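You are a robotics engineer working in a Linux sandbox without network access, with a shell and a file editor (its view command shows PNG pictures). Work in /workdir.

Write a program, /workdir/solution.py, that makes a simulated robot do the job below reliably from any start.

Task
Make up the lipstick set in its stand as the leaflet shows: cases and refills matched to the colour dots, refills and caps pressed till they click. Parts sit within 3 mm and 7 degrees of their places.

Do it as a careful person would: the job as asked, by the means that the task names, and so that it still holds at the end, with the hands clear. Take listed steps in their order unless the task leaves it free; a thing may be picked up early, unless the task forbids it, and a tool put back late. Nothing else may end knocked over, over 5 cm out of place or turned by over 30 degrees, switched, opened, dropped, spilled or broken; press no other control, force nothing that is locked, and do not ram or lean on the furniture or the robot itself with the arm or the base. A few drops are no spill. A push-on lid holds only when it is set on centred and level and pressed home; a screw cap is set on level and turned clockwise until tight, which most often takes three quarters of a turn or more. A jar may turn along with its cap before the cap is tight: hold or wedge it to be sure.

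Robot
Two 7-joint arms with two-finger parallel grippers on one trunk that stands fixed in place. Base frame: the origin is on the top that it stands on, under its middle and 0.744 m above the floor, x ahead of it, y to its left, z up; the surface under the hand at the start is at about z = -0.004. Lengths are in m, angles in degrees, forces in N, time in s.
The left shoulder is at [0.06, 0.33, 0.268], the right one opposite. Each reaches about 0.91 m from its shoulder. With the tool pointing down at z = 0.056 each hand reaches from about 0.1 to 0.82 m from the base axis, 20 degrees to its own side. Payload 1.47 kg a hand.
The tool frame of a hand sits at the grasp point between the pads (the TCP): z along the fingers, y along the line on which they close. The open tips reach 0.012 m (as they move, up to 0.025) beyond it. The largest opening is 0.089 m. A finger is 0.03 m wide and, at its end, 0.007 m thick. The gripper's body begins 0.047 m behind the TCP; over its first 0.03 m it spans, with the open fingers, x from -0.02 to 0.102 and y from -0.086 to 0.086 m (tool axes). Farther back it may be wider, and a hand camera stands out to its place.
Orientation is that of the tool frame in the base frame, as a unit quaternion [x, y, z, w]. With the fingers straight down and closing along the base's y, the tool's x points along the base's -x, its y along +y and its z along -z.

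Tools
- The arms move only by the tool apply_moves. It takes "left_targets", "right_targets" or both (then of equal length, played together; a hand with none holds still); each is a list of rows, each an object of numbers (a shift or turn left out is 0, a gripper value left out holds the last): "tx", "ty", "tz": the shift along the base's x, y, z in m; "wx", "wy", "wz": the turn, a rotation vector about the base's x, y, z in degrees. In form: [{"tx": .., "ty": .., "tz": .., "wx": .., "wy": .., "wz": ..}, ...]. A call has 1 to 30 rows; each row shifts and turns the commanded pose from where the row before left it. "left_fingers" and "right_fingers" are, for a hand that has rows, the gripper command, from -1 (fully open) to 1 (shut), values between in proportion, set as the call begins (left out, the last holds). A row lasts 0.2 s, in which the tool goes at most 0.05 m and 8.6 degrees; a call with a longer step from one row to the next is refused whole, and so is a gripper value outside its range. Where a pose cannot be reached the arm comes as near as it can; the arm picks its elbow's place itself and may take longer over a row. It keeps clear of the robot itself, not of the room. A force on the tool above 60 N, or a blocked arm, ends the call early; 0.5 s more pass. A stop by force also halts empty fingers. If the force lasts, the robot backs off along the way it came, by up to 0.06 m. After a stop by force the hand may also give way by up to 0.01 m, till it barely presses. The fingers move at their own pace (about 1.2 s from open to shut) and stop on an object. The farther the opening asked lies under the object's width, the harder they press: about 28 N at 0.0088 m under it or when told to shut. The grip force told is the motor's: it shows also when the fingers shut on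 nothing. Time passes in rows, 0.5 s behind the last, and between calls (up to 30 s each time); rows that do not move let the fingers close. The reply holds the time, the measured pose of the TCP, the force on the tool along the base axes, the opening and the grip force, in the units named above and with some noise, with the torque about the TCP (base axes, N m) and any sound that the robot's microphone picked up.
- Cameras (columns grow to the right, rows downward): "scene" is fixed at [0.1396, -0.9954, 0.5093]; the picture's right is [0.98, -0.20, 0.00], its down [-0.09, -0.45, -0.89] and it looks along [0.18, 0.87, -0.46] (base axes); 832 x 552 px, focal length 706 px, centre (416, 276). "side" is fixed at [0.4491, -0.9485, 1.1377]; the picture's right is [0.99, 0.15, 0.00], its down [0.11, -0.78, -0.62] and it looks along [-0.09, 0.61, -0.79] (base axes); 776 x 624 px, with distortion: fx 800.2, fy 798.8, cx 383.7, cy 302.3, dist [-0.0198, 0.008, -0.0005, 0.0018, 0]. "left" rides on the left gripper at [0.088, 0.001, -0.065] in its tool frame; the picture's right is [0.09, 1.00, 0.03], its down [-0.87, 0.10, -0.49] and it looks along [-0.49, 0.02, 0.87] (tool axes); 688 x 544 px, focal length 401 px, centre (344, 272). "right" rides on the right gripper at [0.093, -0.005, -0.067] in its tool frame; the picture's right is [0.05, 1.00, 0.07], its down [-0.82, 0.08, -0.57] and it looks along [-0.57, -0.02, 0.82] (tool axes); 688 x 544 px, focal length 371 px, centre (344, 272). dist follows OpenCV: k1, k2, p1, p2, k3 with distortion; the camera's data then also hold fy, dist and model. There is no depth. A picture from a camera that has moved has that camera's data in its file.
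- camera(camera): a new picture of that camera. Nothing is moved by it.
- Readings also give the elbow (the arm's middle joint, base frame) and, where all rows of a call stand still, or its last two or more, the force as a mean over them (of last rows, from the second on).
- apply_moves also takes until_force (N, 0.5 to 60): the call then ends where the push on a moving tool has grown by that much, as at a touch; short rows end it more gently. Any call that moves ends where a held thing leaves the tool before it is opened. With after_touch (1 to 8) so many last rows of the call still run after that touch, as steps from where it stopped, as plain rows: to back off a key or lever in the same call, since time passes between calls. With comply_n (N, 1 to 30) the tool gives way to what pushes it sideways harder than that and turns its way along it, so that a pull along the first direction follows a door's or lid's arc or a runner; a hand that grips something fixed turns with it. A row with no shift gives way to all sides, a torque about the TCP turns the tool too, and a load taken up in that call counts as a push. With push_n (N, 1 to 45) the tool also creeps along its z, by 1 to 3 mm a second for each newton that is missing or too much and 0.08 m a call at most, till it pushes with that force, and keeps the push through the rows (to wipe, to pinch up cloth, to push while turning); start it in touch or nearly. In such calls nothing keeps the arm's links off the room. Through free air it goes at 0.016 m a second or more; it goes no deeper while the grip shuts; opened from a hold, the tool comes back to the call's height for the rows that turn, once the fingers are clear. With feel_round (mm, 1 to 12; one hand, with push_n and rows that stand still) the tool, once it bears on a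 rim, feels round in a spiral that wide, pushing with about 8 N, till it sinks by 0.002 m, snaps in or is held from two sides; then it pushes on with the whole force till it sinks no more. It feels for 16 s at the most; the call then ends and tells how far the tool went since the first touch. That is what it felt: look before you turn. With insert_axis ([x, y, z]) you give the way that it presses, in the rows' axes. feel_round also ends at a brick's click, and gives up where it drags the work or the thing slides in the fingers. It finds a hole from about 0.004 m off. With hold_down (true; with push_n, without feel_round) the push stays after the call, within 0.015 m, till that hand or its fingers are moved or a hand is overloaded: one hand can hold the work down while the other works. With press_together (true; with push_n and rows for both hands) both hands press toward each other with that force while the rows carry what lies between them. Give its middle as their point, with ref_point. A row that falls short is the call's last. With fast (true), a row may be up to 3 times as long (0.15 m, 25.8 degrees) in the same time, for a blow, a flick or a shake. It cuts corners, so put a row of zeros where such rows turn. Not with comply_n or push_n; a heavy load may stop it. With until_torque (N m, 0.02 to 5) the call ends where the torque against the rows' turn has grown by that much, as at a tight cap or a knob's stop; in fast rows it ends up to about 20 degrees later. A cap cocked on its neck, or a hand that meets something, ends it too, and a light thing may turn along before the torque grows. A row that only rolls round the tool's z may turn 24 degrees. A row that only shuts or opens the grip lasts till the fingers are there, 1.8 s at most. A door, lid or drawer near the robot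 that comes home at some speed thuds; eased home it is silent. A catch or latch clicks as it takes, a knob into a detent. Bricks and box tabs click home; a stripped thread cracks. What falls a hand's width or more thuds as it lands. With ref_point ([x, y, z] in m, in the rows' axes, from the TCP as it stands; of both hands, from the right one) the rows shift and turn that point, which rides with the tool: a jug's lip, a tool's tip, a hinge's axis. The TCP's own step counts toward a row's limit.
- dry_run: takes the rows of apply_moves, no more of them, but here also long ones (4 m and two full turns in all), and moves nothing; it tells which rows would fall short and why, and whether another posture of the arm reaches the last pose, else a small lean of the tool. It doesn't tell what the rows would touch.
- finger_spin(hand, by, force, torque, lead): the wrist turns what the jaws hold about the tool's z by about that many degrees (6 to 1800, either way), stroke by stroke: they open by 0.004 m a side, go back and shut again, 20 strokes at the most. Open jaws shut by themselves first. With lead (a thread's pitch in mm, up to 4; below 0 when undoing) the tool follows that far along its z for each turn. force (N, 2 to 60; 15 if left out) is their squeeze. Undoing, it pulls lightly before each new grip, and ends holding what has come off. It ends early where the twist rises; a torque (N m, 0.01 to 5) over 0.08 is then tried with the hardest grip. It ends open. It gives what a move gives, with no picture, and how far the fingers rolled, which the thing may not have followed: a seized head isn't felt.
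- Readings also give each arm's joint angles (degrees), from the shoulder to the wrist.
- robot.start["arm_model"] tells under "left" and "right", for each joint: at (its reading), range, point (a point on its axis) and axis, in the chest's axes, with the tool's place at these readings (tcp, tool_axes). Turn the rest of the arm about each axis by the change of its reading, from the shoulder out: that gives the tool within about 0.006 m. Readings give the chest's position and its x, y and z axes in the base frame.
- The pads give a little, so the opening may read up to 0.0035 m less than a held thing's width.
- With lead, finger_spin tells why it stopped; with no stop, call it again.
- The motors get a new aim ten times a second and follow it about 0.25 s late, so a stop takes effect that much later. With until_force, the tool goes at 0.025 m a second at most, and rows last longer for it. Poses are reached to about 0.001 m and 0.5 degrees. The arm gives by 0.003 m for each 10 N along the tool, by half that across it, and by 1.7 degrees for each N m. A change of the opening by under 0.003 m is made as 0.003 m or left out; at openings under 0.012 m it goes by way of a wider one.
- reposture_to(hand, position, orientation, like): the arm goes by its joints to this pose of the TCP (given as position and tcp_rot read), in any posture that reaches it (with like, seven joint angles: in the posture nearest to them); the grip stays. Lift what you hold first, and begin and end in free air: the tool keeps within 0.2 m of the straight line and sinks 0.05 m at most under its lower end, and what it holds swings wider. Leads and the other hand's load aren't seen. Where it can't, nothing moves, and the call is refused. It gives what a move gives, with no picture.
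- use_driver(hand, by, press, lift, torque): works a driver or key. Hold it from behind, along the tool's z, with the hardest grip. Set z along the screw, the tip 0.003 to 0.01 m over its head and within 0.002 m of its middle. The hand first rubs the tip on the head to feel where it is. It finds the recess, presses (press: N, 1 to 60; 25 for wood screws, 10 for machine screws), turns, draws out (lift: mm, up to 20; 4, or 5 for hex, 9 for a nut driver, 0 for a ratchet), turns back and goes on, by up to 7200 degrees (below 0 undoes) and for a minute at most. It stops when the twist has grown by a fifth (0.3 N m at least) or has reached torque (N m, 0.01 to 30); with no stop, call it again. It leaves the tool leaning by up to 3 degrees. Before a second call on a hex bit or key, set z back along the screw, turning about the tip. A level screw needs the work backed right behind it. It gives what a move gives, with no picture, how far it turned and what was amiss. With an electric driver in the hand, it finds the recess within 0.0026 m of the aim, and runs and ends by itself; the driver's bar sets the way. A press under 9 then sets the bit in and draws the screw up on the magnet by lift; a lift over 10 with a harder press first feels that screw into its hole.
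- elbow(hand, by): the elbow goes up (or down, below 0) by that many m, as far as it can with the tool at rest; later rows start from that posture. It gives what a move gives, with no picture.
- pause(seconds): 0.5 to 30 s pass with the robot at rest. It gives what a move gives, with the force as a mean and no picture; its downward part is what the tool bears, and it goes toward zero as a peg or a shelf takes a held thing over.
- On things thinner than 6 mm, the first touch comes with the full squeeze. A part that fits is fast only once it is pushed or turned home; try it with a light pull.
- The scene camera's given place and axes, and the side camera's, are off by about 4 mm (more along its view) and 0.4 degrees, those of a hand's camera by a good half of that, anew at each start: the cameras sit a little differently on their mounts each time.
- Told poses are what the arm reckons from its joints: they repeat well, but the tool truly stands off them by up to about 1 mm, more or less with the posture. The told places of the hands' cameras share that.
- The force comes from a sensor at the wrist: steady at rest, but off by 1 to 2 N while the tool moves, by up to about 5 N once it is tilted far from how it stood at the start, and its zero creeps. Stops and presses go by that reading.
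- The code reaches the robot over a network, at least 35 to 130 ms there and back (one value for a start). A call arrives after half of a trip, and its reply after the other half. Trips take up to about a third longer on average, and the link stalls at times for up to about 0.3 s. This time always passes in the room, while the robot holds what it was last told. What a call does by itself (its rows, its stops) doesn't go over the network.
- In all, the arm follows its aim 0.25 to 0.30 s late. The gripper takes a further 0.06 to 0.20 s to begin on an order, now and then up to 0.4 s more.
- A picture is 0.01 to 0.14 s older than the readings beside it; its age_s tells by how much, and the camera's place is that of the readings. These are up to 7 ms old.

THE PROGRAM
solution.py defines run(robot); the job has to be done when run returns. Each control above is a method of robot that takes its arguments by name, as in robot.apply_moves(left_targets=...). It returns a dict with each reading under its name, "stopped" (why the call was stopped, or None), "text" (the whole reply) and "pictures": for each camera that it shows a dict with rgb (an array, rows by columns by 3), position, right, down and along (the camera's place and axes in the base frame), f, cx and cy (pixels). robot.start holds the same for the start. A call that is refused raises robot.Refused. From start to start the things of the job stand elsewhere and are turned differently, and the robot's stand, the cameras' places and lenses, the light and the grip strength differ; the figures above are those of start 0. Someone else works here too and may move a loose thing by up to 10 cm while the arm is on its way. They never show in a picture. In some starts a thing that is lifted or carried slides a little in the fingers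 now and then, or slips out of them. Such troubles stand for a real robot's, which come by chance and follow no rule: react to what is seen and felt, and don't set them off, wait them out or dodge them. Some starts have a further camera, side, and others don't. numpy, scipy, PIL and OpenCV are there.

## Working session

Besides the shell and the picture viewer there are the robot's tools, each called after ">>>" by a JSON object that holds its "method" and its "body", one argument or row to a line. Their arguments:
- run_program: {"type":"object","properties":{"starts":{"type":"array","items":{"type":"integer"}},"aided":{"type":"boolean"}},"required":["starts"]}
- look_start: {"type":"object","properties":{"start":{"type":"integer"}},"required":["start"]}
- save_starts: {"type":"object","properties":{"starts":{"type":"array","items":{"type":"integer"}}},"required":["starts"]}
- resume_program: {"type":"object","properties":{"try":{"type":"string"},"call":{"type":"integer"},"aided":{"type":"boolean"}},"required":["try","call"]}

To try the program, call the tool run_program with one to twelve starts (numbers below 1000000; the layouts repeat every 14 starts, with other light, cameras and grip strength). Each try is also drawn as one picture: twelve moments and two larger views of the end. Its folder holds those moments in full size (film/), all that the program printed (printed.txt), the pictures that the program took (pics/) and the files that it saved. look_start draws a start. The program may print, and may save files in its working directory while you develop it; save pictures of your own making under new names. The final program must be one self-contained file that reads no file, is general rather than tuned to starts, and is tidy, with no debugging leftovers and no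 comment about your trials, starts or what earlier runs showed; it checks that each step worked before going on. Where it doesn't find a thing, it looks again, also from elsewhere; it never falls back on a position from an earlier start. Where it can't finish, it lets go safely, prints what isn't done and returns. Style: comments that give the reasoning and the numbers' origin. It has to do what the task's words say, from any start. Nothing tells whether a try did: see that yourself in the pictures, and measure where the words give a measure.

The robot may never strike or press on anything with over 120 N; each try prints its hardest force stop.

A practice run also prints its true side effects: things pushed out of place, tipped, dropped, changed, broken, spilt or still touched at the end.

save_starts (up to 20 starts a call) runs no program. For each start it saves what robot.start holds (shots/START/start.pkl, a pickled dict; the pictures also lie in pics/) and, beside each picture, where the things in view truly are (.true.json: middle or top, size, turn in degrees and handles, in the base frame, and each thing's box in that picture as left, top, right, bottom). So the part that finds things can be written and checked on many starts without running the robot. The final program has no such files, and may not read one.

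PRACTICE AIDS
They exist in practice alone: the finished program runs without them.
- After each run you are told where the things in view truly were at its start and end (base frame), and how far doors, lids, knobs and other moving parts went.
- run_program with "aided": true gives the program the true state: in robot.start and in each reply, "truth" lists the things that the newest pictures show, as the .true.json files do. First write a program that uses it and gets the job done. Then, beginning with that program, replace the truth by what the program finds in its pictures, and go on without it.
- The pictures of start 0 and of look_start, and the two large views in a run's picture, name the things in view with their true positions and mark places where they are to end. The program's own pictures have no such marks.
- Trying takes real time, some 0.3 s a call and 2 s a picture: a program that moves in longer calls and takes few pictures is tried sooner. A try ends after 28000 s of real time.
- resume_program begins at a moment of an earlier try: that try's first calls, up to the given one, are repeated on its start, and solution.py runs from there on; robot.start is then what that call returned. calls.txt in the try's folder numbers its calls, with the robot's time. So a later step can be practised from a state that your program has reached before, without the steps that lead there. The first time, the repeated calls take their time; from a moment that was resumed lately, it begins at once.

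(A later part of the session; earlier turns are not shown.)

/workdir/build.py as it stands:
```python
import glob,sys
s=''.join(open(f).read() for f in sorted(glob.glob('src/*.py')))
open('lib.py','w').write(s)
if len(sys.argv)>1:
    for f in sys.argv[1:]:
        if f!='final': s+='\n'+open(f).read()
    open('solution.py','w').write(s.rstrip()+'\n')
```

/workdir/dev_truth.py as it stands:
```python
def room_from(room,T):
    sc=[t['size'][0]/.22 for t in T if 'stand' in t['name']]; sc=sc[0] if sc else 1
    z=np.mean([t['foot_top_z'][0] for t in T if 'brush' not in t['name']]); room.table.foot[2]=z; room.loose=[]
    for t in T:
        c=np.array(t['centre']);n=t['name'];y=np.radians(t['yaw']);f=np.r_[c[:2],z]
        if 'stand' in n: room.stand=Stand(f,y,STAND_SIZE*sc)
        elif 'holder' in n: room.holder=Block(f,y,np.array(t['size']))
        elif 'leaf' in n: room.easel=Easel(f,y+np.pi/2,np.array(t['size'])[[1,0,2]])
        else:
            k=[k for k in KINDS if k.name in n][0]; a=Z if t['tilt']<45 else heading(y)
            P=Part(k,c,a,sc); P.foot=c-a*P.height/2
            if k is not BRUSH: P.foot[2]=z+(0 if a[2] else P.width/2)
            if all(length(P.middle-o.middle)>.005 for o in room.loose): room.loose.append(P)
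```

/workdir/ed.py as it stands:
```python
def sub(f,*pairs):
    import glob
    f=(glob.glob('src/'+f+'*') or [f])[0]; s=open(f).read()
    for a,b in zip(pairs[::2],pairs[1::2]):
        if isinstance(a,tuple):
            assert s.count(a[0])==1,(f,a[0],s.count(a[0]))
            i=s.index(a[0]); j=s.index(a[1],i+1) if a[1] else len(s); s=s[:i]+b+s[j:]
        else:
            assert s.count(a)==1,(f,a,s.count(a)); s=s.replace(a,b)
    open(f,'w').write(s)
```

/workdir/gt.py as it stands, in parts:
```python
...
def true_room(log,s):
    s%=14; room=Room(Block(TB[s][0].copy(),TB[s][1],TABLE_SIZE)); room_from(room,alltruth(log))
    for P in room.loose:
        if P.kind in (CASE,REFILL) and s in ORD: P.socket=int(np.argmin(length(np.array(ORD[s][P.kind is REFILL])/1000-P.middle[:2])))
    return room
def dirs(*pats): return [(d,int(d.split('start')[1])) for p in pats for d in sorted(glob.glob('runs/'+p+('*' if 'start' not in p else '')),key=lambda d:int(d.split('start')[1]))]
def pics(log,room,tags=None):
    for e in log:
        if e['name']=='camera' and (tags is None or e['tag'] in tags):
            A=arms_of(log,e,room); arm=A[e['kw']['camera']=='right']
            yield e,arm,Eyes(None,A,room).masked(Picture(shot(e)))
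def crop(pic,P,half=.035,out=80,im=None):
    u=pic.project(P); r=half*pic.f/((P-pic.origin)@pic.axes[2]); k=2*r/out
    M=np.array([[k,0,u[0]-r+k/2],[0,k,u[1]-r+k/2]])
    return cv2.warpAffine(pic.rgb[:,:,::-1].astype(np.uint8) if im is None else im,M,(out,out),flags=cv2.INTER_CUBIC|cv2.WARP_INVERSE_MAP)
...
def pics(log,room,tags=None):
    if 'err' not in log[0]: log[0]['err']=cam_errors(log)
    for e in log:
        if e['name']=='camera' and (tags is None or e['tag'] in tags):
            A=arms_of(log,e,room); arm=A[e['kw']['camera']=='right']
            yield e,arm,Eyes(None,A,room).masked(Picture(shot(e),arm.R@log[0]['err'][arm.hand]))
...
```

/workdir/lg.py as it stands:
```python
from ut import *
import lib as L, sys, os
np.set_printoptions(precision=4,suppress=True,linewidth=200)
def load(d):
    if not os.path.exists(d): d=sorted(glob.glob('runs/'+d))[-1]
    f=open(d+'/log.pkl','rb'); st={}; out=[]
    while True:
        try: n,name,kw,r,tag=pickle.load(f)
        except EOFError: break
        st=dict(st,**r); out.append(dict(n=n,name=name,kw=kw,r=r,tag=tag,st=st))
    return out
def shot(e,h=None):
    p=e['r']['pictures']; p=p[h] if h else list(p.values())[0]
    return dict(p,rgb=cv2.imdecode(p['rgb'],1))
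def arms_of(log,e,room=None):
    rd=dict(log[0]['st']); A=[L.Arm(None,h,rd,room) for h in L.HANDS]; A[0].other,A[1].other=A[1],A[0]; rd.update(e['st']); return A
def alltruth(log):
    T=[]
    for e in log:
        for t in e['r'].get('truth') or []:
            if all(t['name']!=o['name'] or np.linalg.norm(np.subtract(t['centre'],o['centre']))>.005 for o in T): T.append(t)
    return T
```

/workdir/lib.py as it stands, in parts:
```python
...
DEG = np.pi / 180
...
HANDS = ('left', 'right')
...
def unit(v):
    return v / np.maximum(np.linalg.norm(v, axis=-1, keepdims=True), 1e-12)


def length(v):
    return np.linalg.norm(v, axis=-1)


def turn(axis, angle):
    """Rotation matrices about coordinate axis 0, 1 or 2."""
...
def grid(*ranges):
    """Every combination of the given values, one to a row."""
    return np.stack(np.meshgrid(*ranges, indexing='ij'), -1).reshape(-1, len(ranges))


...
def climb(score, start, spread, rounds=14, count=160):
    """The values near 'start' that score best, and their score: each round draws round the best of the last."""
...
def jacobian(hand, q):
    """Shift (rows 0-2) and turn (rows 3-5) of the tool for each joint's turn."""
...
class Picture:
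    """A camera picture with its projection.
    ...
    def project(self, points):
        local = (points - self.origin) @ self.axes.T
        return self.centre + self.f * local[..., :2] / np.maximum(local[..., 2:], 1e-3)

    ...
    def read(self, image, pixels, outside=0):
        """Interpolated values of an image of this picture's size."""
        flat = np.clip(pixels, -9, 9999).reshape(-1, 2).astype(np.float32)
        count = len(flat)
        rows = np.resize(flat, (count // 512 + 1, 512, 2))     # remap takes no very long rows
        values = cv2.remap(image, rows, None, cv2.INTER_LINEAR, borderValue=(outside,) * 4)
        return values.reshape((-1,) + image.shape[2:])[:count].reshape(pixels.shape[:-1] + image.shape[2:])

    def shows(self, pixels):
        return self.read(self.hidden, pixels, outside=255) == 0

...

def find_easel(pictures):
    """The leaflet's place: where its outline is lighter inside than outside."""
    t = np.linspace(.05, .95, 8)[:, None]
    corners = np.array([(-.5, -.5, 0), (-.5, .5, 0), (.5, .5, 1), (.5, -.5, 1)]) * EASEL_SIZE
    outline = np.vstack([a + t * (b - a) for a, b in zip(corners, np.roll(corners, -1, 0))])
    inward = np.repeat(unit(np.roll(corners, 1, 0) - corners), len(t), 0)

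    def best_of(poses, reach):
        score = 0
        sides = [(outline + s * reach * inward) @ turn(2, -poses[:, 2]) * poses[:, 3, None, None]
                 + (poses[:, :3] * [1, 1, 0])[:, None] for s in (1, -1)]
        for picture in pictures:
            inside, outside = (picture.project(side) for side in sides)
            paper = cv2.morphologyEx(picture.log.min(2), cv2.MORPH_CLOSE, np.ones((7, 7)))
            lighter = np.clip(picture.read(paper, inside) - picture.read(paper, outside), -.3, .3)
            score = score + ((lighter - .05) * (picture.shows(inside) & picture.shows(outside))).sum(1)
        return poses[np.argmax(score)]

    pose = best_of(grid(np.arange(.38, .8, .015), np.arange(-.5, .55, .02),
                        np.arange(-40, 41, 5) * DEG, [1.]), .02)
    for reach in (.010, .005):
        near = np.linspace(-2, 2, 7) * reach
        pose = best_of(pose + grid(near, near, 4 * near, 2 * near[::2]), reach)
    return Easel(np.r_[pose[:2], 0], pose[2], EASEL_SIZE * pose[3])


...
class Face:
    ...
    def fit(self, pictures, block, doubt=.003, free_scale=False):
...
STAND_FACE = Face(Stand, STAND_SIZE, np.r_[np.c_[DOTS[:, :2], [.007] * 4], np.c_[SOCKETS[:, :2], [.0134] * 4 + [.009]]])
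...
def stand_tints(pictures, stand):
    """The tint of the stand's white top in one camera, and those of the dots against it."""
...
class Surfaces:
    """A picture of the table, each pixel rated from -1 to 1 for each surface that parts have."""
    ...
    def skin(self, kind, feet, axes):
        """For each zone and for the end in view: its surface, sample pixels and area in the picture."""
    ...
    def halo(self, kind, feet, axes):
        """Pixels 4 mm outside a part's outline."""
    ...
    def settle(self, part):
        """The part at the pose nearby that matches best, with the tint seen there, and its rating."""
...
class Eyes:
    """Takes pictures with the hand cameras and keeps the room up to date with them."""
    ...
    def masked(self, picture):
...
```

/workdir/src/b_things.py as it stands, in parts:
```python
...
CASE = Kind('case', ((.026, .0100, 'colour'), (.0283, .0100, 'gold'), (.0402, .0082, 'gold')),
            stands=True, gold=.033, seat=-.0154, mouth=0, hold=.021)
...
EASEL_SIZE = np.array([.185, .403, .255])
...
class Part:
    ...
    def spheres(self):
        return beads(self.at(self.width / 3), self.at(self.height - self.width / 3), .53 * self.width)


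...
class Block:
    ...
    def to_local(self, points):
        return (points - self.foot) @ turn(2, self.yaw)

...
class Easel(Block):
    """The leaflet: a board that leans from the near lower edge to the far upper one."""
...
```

```bash
cd /workdir && python - <<'E'
import ed
ed.sub('e_',('def find_easel',None),'''def find_easel(pictures, level=0., near=None):
    """The leaflet's place: where its outline is lighter inside than outside."""
    t = np.linspace(.03, .97, 16)[:, None]
    corners = np.array([(-.5, -.5, 0), (-.5, .5, 0), (.5, .5, 1), (.5, -.5, 1)]) * EASEL_SIZE
    border = np.vstack([a + t * (b - a) for a, b in zip(corners, np.roll(corners, -1, 0))])
    inward = np.repeat(unit(np.roll(corners, 1, 0) - corners), len(t), 0)
    papers = [cv2.morphologyEx(picture.log.min(2), cv2.MORPH_CLOSE, np.ones((7, 7))) for picture in pictures]

    def score(poses, reach, step=1):
        sides = [(border + s * reach * inward)[::step] @ turn(2, -poses[:, 2]) * poses[:, 3, None, None]
                 + (poses[:, :3] * [1, 1, 0] + level * Z)[:, None] for s in (1, -1)]
        total = 0
        for picture, paper in zip(pictures, papers):
            inside, outside = (picture.project(side) for side in sides)
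            lighter = np.clip(picture.read(paper, inside) - picture.read(paper, outside), -.3, .3)
            total += ((lighter - .05) * (picture.shows(inside) & picture.shows(outside))).sum(1)
        return total

    if near:
        pose = np.r_[near.foot[:2], near.yaw, near.size[1] / EASEL_SIZE[1]]
    else:
        poses = grid(np.arange(.38, .8, .015), np.arange(-.5, .55, .02), np.arange(-40, 41, 5) * DEG, [1.])
        pose = poses[np.argmax(score(poses, .02, 2))]
    pose, _ = climb(lambda poses: sum(score(poses, reach) for reach in (.016, .008, .004)), pose, [.015, .015, .05, .02])
    return Easel(np.r_[pose[:2], level], pose[2], EASEL_SIZE * pose[3])


''')
E
python build.py; cat > t_v.py <<'E'
from gt import *
import time
for d,s in dirs('014','017'):
    log=load(d); room=true_room(log,s); P=[p for e,a,p in pics(log,room,('survey','stand'))]; A=arms_of(log,log[0],room); E=Eyes(None,A,room)
    S=[E.masked(Picture(shot(log[0],n))) for n in('scene',)+HANDS]; t=time.time()
    a=find_easel(S); b=find_easel(S+P,room.level,a); T=room.easel
    print(s,*[(T.to_local(x.corners()[[0,1,4,5]])-T.to_local(T.corners()[[0,1,4,5]]))[:2,:2].ravel().round(3)*1000 for x in(a,b)],(b.size-T.size).round(3),round(time.time()-t,1))
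rec=pickle.load(open('rec.pkl','rb'))
for k in('case','refill'):
  for s in sorted({r['s'] for r in rec}):
    g=[r for r in rec if r['ok']==1 and r['kind']==k and r['s']==s]; hue=lambda t:np.degrees(np.arctan2(t[1],t[0]))
    print(k,s,[int(hue(c)) for c in g[0]['C']],*[(lambda h:f"{hue(np.sum(h,0)):.0f}[{min(map(hue,h)):.0f},{max(map(hue,h)):.0f}]")([r['tint'] for r in g if r['sock']==i and (r['ang']>15 or k=='refill')] or [[1,0]]) for i in range(4)])
q=np.radians([81,17,-16,109,6,55,-77]); J=jacobian('right',q)
for K in ([1.5,1.5,1,1,1,.8,.8],[1,1,1,1,1,1,1],[1,1,1,1,.4,.4,.4],[.6,.6,.6,.6,.25,.15,.05]): print((J/K/1000)@J.T@[-2,-7,54,0,0,0]*[1e3,1e3,1e3,57,57,57])
E
python t_v.py
```

```text
0 [ 5. 20. -9. -7.] [ 8. 21. -6. -4.] [-0.012 -0.025 -0.016] 1.0
9 [ -4.  -2.   1. -41.] [ -1.  -5.  -1. -45.] [-0.019 -0.041 -0.025] 0.9
1 [ 0.  3. -7.  4.] [-4.  4. -2.  2.] [-0.    -0.002 -0.001] 0.9
2 [-0. -3. -3. -7.] [-1. -1.  4. -2.] [-0.    -0.002 -0.001] 0.9
4 [ -3.  -5.   1. -42.] [ -7.   1.   7. -22.] [-0.01  -0.023 -0.014] 0.9
6 [-0. 25.  1. -2.] [ 2. 27.  1. -0.] [-0.012 -0.028 -0.017] 0.9
7 [-1. -2. -2. -0.] [-0. -2. -0.  0.] [0.001 0.003 0.002] 0.9
8 [  7.  26. -15.  -2.] [ 1. 30. -1. -1.] [-0.014 -0.031 -0.02 ] 0.9
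10 [ 5. -1. -4.  5.] [-0.  6. -1.  1.] [-0.002 -0.005 -0.003] 0.9
11 [ 3. -5.  0. -3.] [ 8. 17. -3. -5.] [-0.01  -0.022 -0.013] 0.9
12 [-9. -1. -3.  2.] [-4.  6.  2. -5.] [-0.005 -0.011 -0.006] 0.9
13 [2. 0. 1. 6.] [-2.  4.  6.  6.] [0.001 0.002 0.001] 0.9
case 0 [-9, 31, -28, -58] 15[11,21] 34[33,36] -6[-7,5] -39[-39,-39]
case 1 [-11, 27, -30, -59] 3[-4,12] 32[30,34] -13[-15,-4] -47[-50,-36]
case 2 [-10, 25, -29, -58] 26[26,27] 38[35,39] -1[-17,13] -31[-48,15]
case 4 [0, 35, -23, -56] 9[8,14] 28[23,31] -8[-11,-7] -38[-49,-10]
case 6 [7, 47, -22, -55] 10[6,21] 37[33,40] -8[-12,6] -27[-36,-20]
case 7 [-4, 34, -30, -59] 4[1,32] 30[28,34] -9[-10,-3] -28[-37,0]
case 8 [-4, 33, -28, -58] 15[8,32] 37[34,43] -5[-14,13] -32[-37,-4]
case 9 [0, 38, -25, -61] 20[18,32] 38[36,41] 0[0,0] -26[-34,26]
case 10 [-4, 28, -24, -55] -4[-13,25] 19[15,24] -17[-25,-6] -32[-41,21]
case 11 [0, 35, -26, -54] 10[10,20] 30[29,30] -11[-15,2] -37[-45,7]
case 12 [-4, 33, -25, -57] 13[11,16] 30[28,35] -16[-22,4] -30[-48,-3]
case 13 [-5, 32, -27, -59] 5[1,29] 33[26,36] 0[-4,9] -15[-15,-15]
refill 0 [-9, 31, -28, -58] -5[-11,-1] 30[25,33] -25[-30,-18] -53[-55,-51]
refill 1 [-11, 27, -30, -59] 6[1,14] 41[39,42] -20[-22,-15] -41[-48,-31]
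refill 2 [-10, 25, -29, -58] 9[4,13] 47[41,49] -21[-25,-16] -48[-53,-33]
refill 4 [0, 35, -23, -56] 11[8,15] 41[37,44] -16[-23,-12] -47[-50,-42]
refill 6 [7, 47, -22, -55] 7[4,20] 44[43,45] -17[-20,-10] -49[-52,-44]
refill 7 [-4, 34, -30, -59] 0[0,0] 43[39,45] -14[-20,-12] -49[-51,-36]
refill 8 [-4, 33, -28, -58] -1[-9,8] 32[29,33] -22[-26,-18] -54[-57,-48]
refill 9 [0, 38, -25, -61] 4[-11,13] 32[24,43] -23[-28,-14] -51[-55,-40]
refill 10 [-4, 28, -24, -55] -5[-7,2] 0[0,0] -24[-29,-17] -48[-54,-44]
refill 11 [0, 35, -26, -54] -5[-8,2] 29[28,31] -20[-25,-16] -47[-50,-36]
refill 12 [-4, 33, -25, -57] 1[-2,4] 36[29,39] -21[-26,-15] -54[-55,-50]
refill 13 [-5, 32, -27, -59] -9[-11,-1] 34[22,37] -19[-23,-12] -46[-53,-40]
[ 4.5302  8.815  17.0069  2.113  -0.7243 -0.0681]
[ 4.7111  9.6867 21.5931  2.5902 -0.7893 -0.0777]
[ 5.1488 10.4142 21.8499  2.7568 -0.8926 -0.069 ]
[ 9.2375 18.608  36.8449  4.8836 -1.6384 -0.1176]
```

```bash
cd /workdir && python - <<'E'
import ed
ed.sub('e_',"""        sides = [(border + s * reach * inward)[::step] @ turn(2, -poses[:, 2]) * poses[:, 3, None, None]""",
"""        sides = [(border + s * reach * inward)[::step] * poses[:, None, [3, 4, 3]] @ turn(2, -poses[:, 2])""",
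"near.size[1] / EASEL_SIZE[1]]","(near.size / EASEL_SIZE)[:2]]","* DEG, [1.])","* DEG, [1.], [1.])","[.015, .015, .05, .02])","[.015, .015, .05, .02, .04])","EASEL_SIZE * pose[3])","EASEL_SIZE * pose[[3, 4, 3]])")
ed.sub('t_v.py',("for k in('case'",None),'''im=np.full((700,1400,3),255,np.uint8); hue=lambda t:np.degrees(np.arctan2(t[1],t[0]))
for r in rec:
    if r['ok']==1 and r['kind']=='case':
        cv2.circle(im,(int(r['ang']*22),int(300-5*hue(r['tint']))),4,[(0,0,220),(0,150,255),(200,120,255),(150,0,110)][r['sock']],-1)
for a in range(0,61,10): cv2.putText(im,str(a),(a*22,690),0,.5,0); cv2.line(im,(a*22,0),(a*22,700),(200,200,200))
for h in range(-60,60,20): cv2.putText(im,str(h),(0,300-5*h),0,.5,0)
cv2.imwrite('v/a.png',im)
''')
E
python build.py; python t_v.py
```

```text
0 [-4.  1. -4. -3.] [ 0. -0. -2. -3.] [ 0.009 -0.003  0.014] 1.0
9 [ 0. -4. -1.  5.] [-1. -2. -1.  5.] [-0.019  0.007 -0.025] 0.9
1 [-1.  2. -6.  2.] [-3.  4. -2.  4.] [-0.008 -0.001 -0.011] 0.9
2 [-3. -2. -0. -2.] [ 0. -1. -2. -3.] [-0.009 -0.002 -0.013] 0.9
4 [-5. -5.  2.  0.] [-7. -0.  6. -3.] [-0.012 -0.002 -0.017] 1.0
6 [-2.  8.  2.  3.] [-2.  8.  2.  1.] [-0.012 -0.007 -0.017] 0.9
7 [-1. -2. -0.  2.] [-2. -1.  0. -1.] [-0.016  0.    -0.021] 0.9
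8 [-12.   8. -11.   3.] [ 3. 26. -2. -0.] [-0.014 -0.027 -0.019] 0.9
10 [ 5. -4. -3.  3.] [-0.  6. -0.  7.] [-0.014  0.001 -0.02 ] 0.9
11 [ 3. -3. -1. -7.] [ 8. 14. -2. -2.] [-0.016 -0.015 -0.021] 0.9
12 [-8. -2. -3.  2.] [-3.  1.  1. -2.] [-0.012 -0.003 -0.016] 0.9
13 [ 5. -2. -2.  4.] [-0.  6.  6.  7.] [-0.021  0.001 -0.029] 0.9
```

View /workdir/v/a.png

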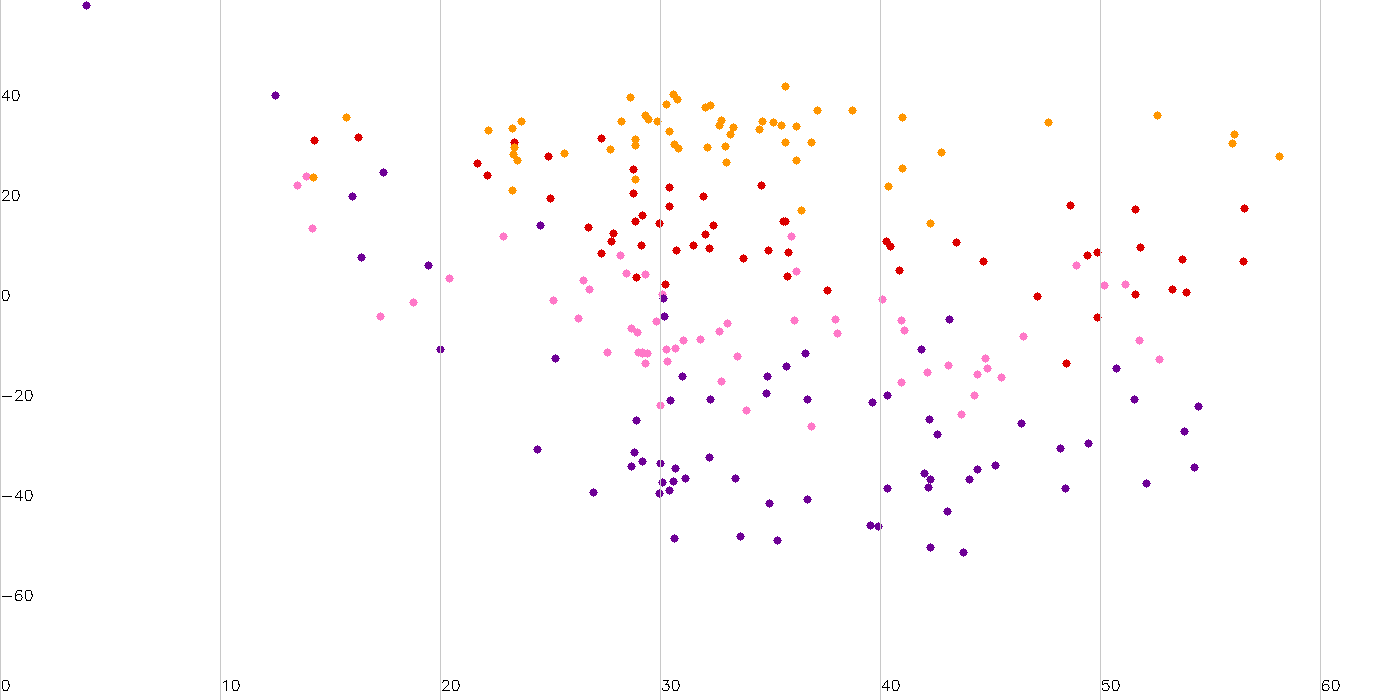

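```bash
cd /workdir && cat > t_col.py <<'E'
from gt import *
rec=[]
for d,s in dirs('014','017'):
    log=load(d); room=true_room(log,s); P=list(pics(log,room)); W={};C=0
    room.stand=STAND_FACE.fit([p for e,a,p in P if e['tag']=='stand'],room.stand)
    for h in HANDS: W[h],c=stand_tints([p for e,a,p in P if e['tag']=='stand' and a.hand==h],room.stand); C=C+c/2
    for e,a,p in P:
        S=None
        for T in room.loose:
            v=p.origin-T.middle
            if T.kind is CASE and p.shows(p.project(T.spheres()[:,:3])).all() and length(v)<.55 and unit(v)[2]>.53:
                S=S or Surfaces(p,W[a.hand],C,room); f,m,seen,_=S.settle(T)
                if m<.5 or seen<.85: continue
                sk=list(S.skin(CASE,f.foot[None],f.axis[None])); g=lambda px:p.read(p.rgb,px)[p.shows(px)]
                side=sk[0][1].reshape(-1,5,2)[1:-1,1:4].reshape(-1,2); h=S.halo(CASE,f.foot[None],f.axis[None])[0]; h=h+(h-h.mean(0))*.8
                rec.append(dict(s=s,sock=T.socket,ang=np.degrees(np.arccos(unit(v)[2])),dist=length(v),W=W[a.hand],C=C,side=g(side),top=g(sk[-1][1].mean(1)*.3+.7*sk[-1][1][0]),wood=g(h),im=gam(crop(p,T.middle,.025,70))))
pickle.dump(rec,open('col.pkl','wb'))
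E
python t_col.py; cat > t_v.py <<'E'
from gt import *
rec=pickle.load(open('col.pkl','rb')); hue=lambda t:np.degrees(np.arctan2(t[1],t[0]))
T=lambda x:-np.diff(np.log(np.median(x,0)+8))
COL=[(0,0,220),(0,150,255),(200,120,255),(150,0,110)]; ims=[]
for name,f in (('side',lambda r:T(r['side'])-r['W']),('side-wood',lambda r:T(r['side'])-T(r['wood'])),('top',lambda r:T(r['top'])-r['W'])):
    im=np.full((600,600,3),255,np.uint8); cv2.putText(im,name,(400,20),0,.7,0); cv2.line(im,(100,0),(100,600),0); cv2.line(im,(0,330),(600,330),0)
    for r in rec:
        if r['ang']>22 or name=='top': t=f(r); cv2.circle(im,(int(100+300*t[0]),int(330-300*t[1])),3,COL[r['sock']],-1 if r['ang']>33 else 1)
    ims.append(im)
rows=[np.hstack(([r['im'] for r in sorted(rec,key=lambda r:r['ang']) if r['sock']==i][::2]+[np.zeros((70,70,3),np.uint8)]*25)[:25]) for i in range(4)]
cv2.imwrite('v/a.png',np.vstack([np.hstack(ims)[:,:1750]]+rows))
E
python t_v.py
```

```text
(no output)
```

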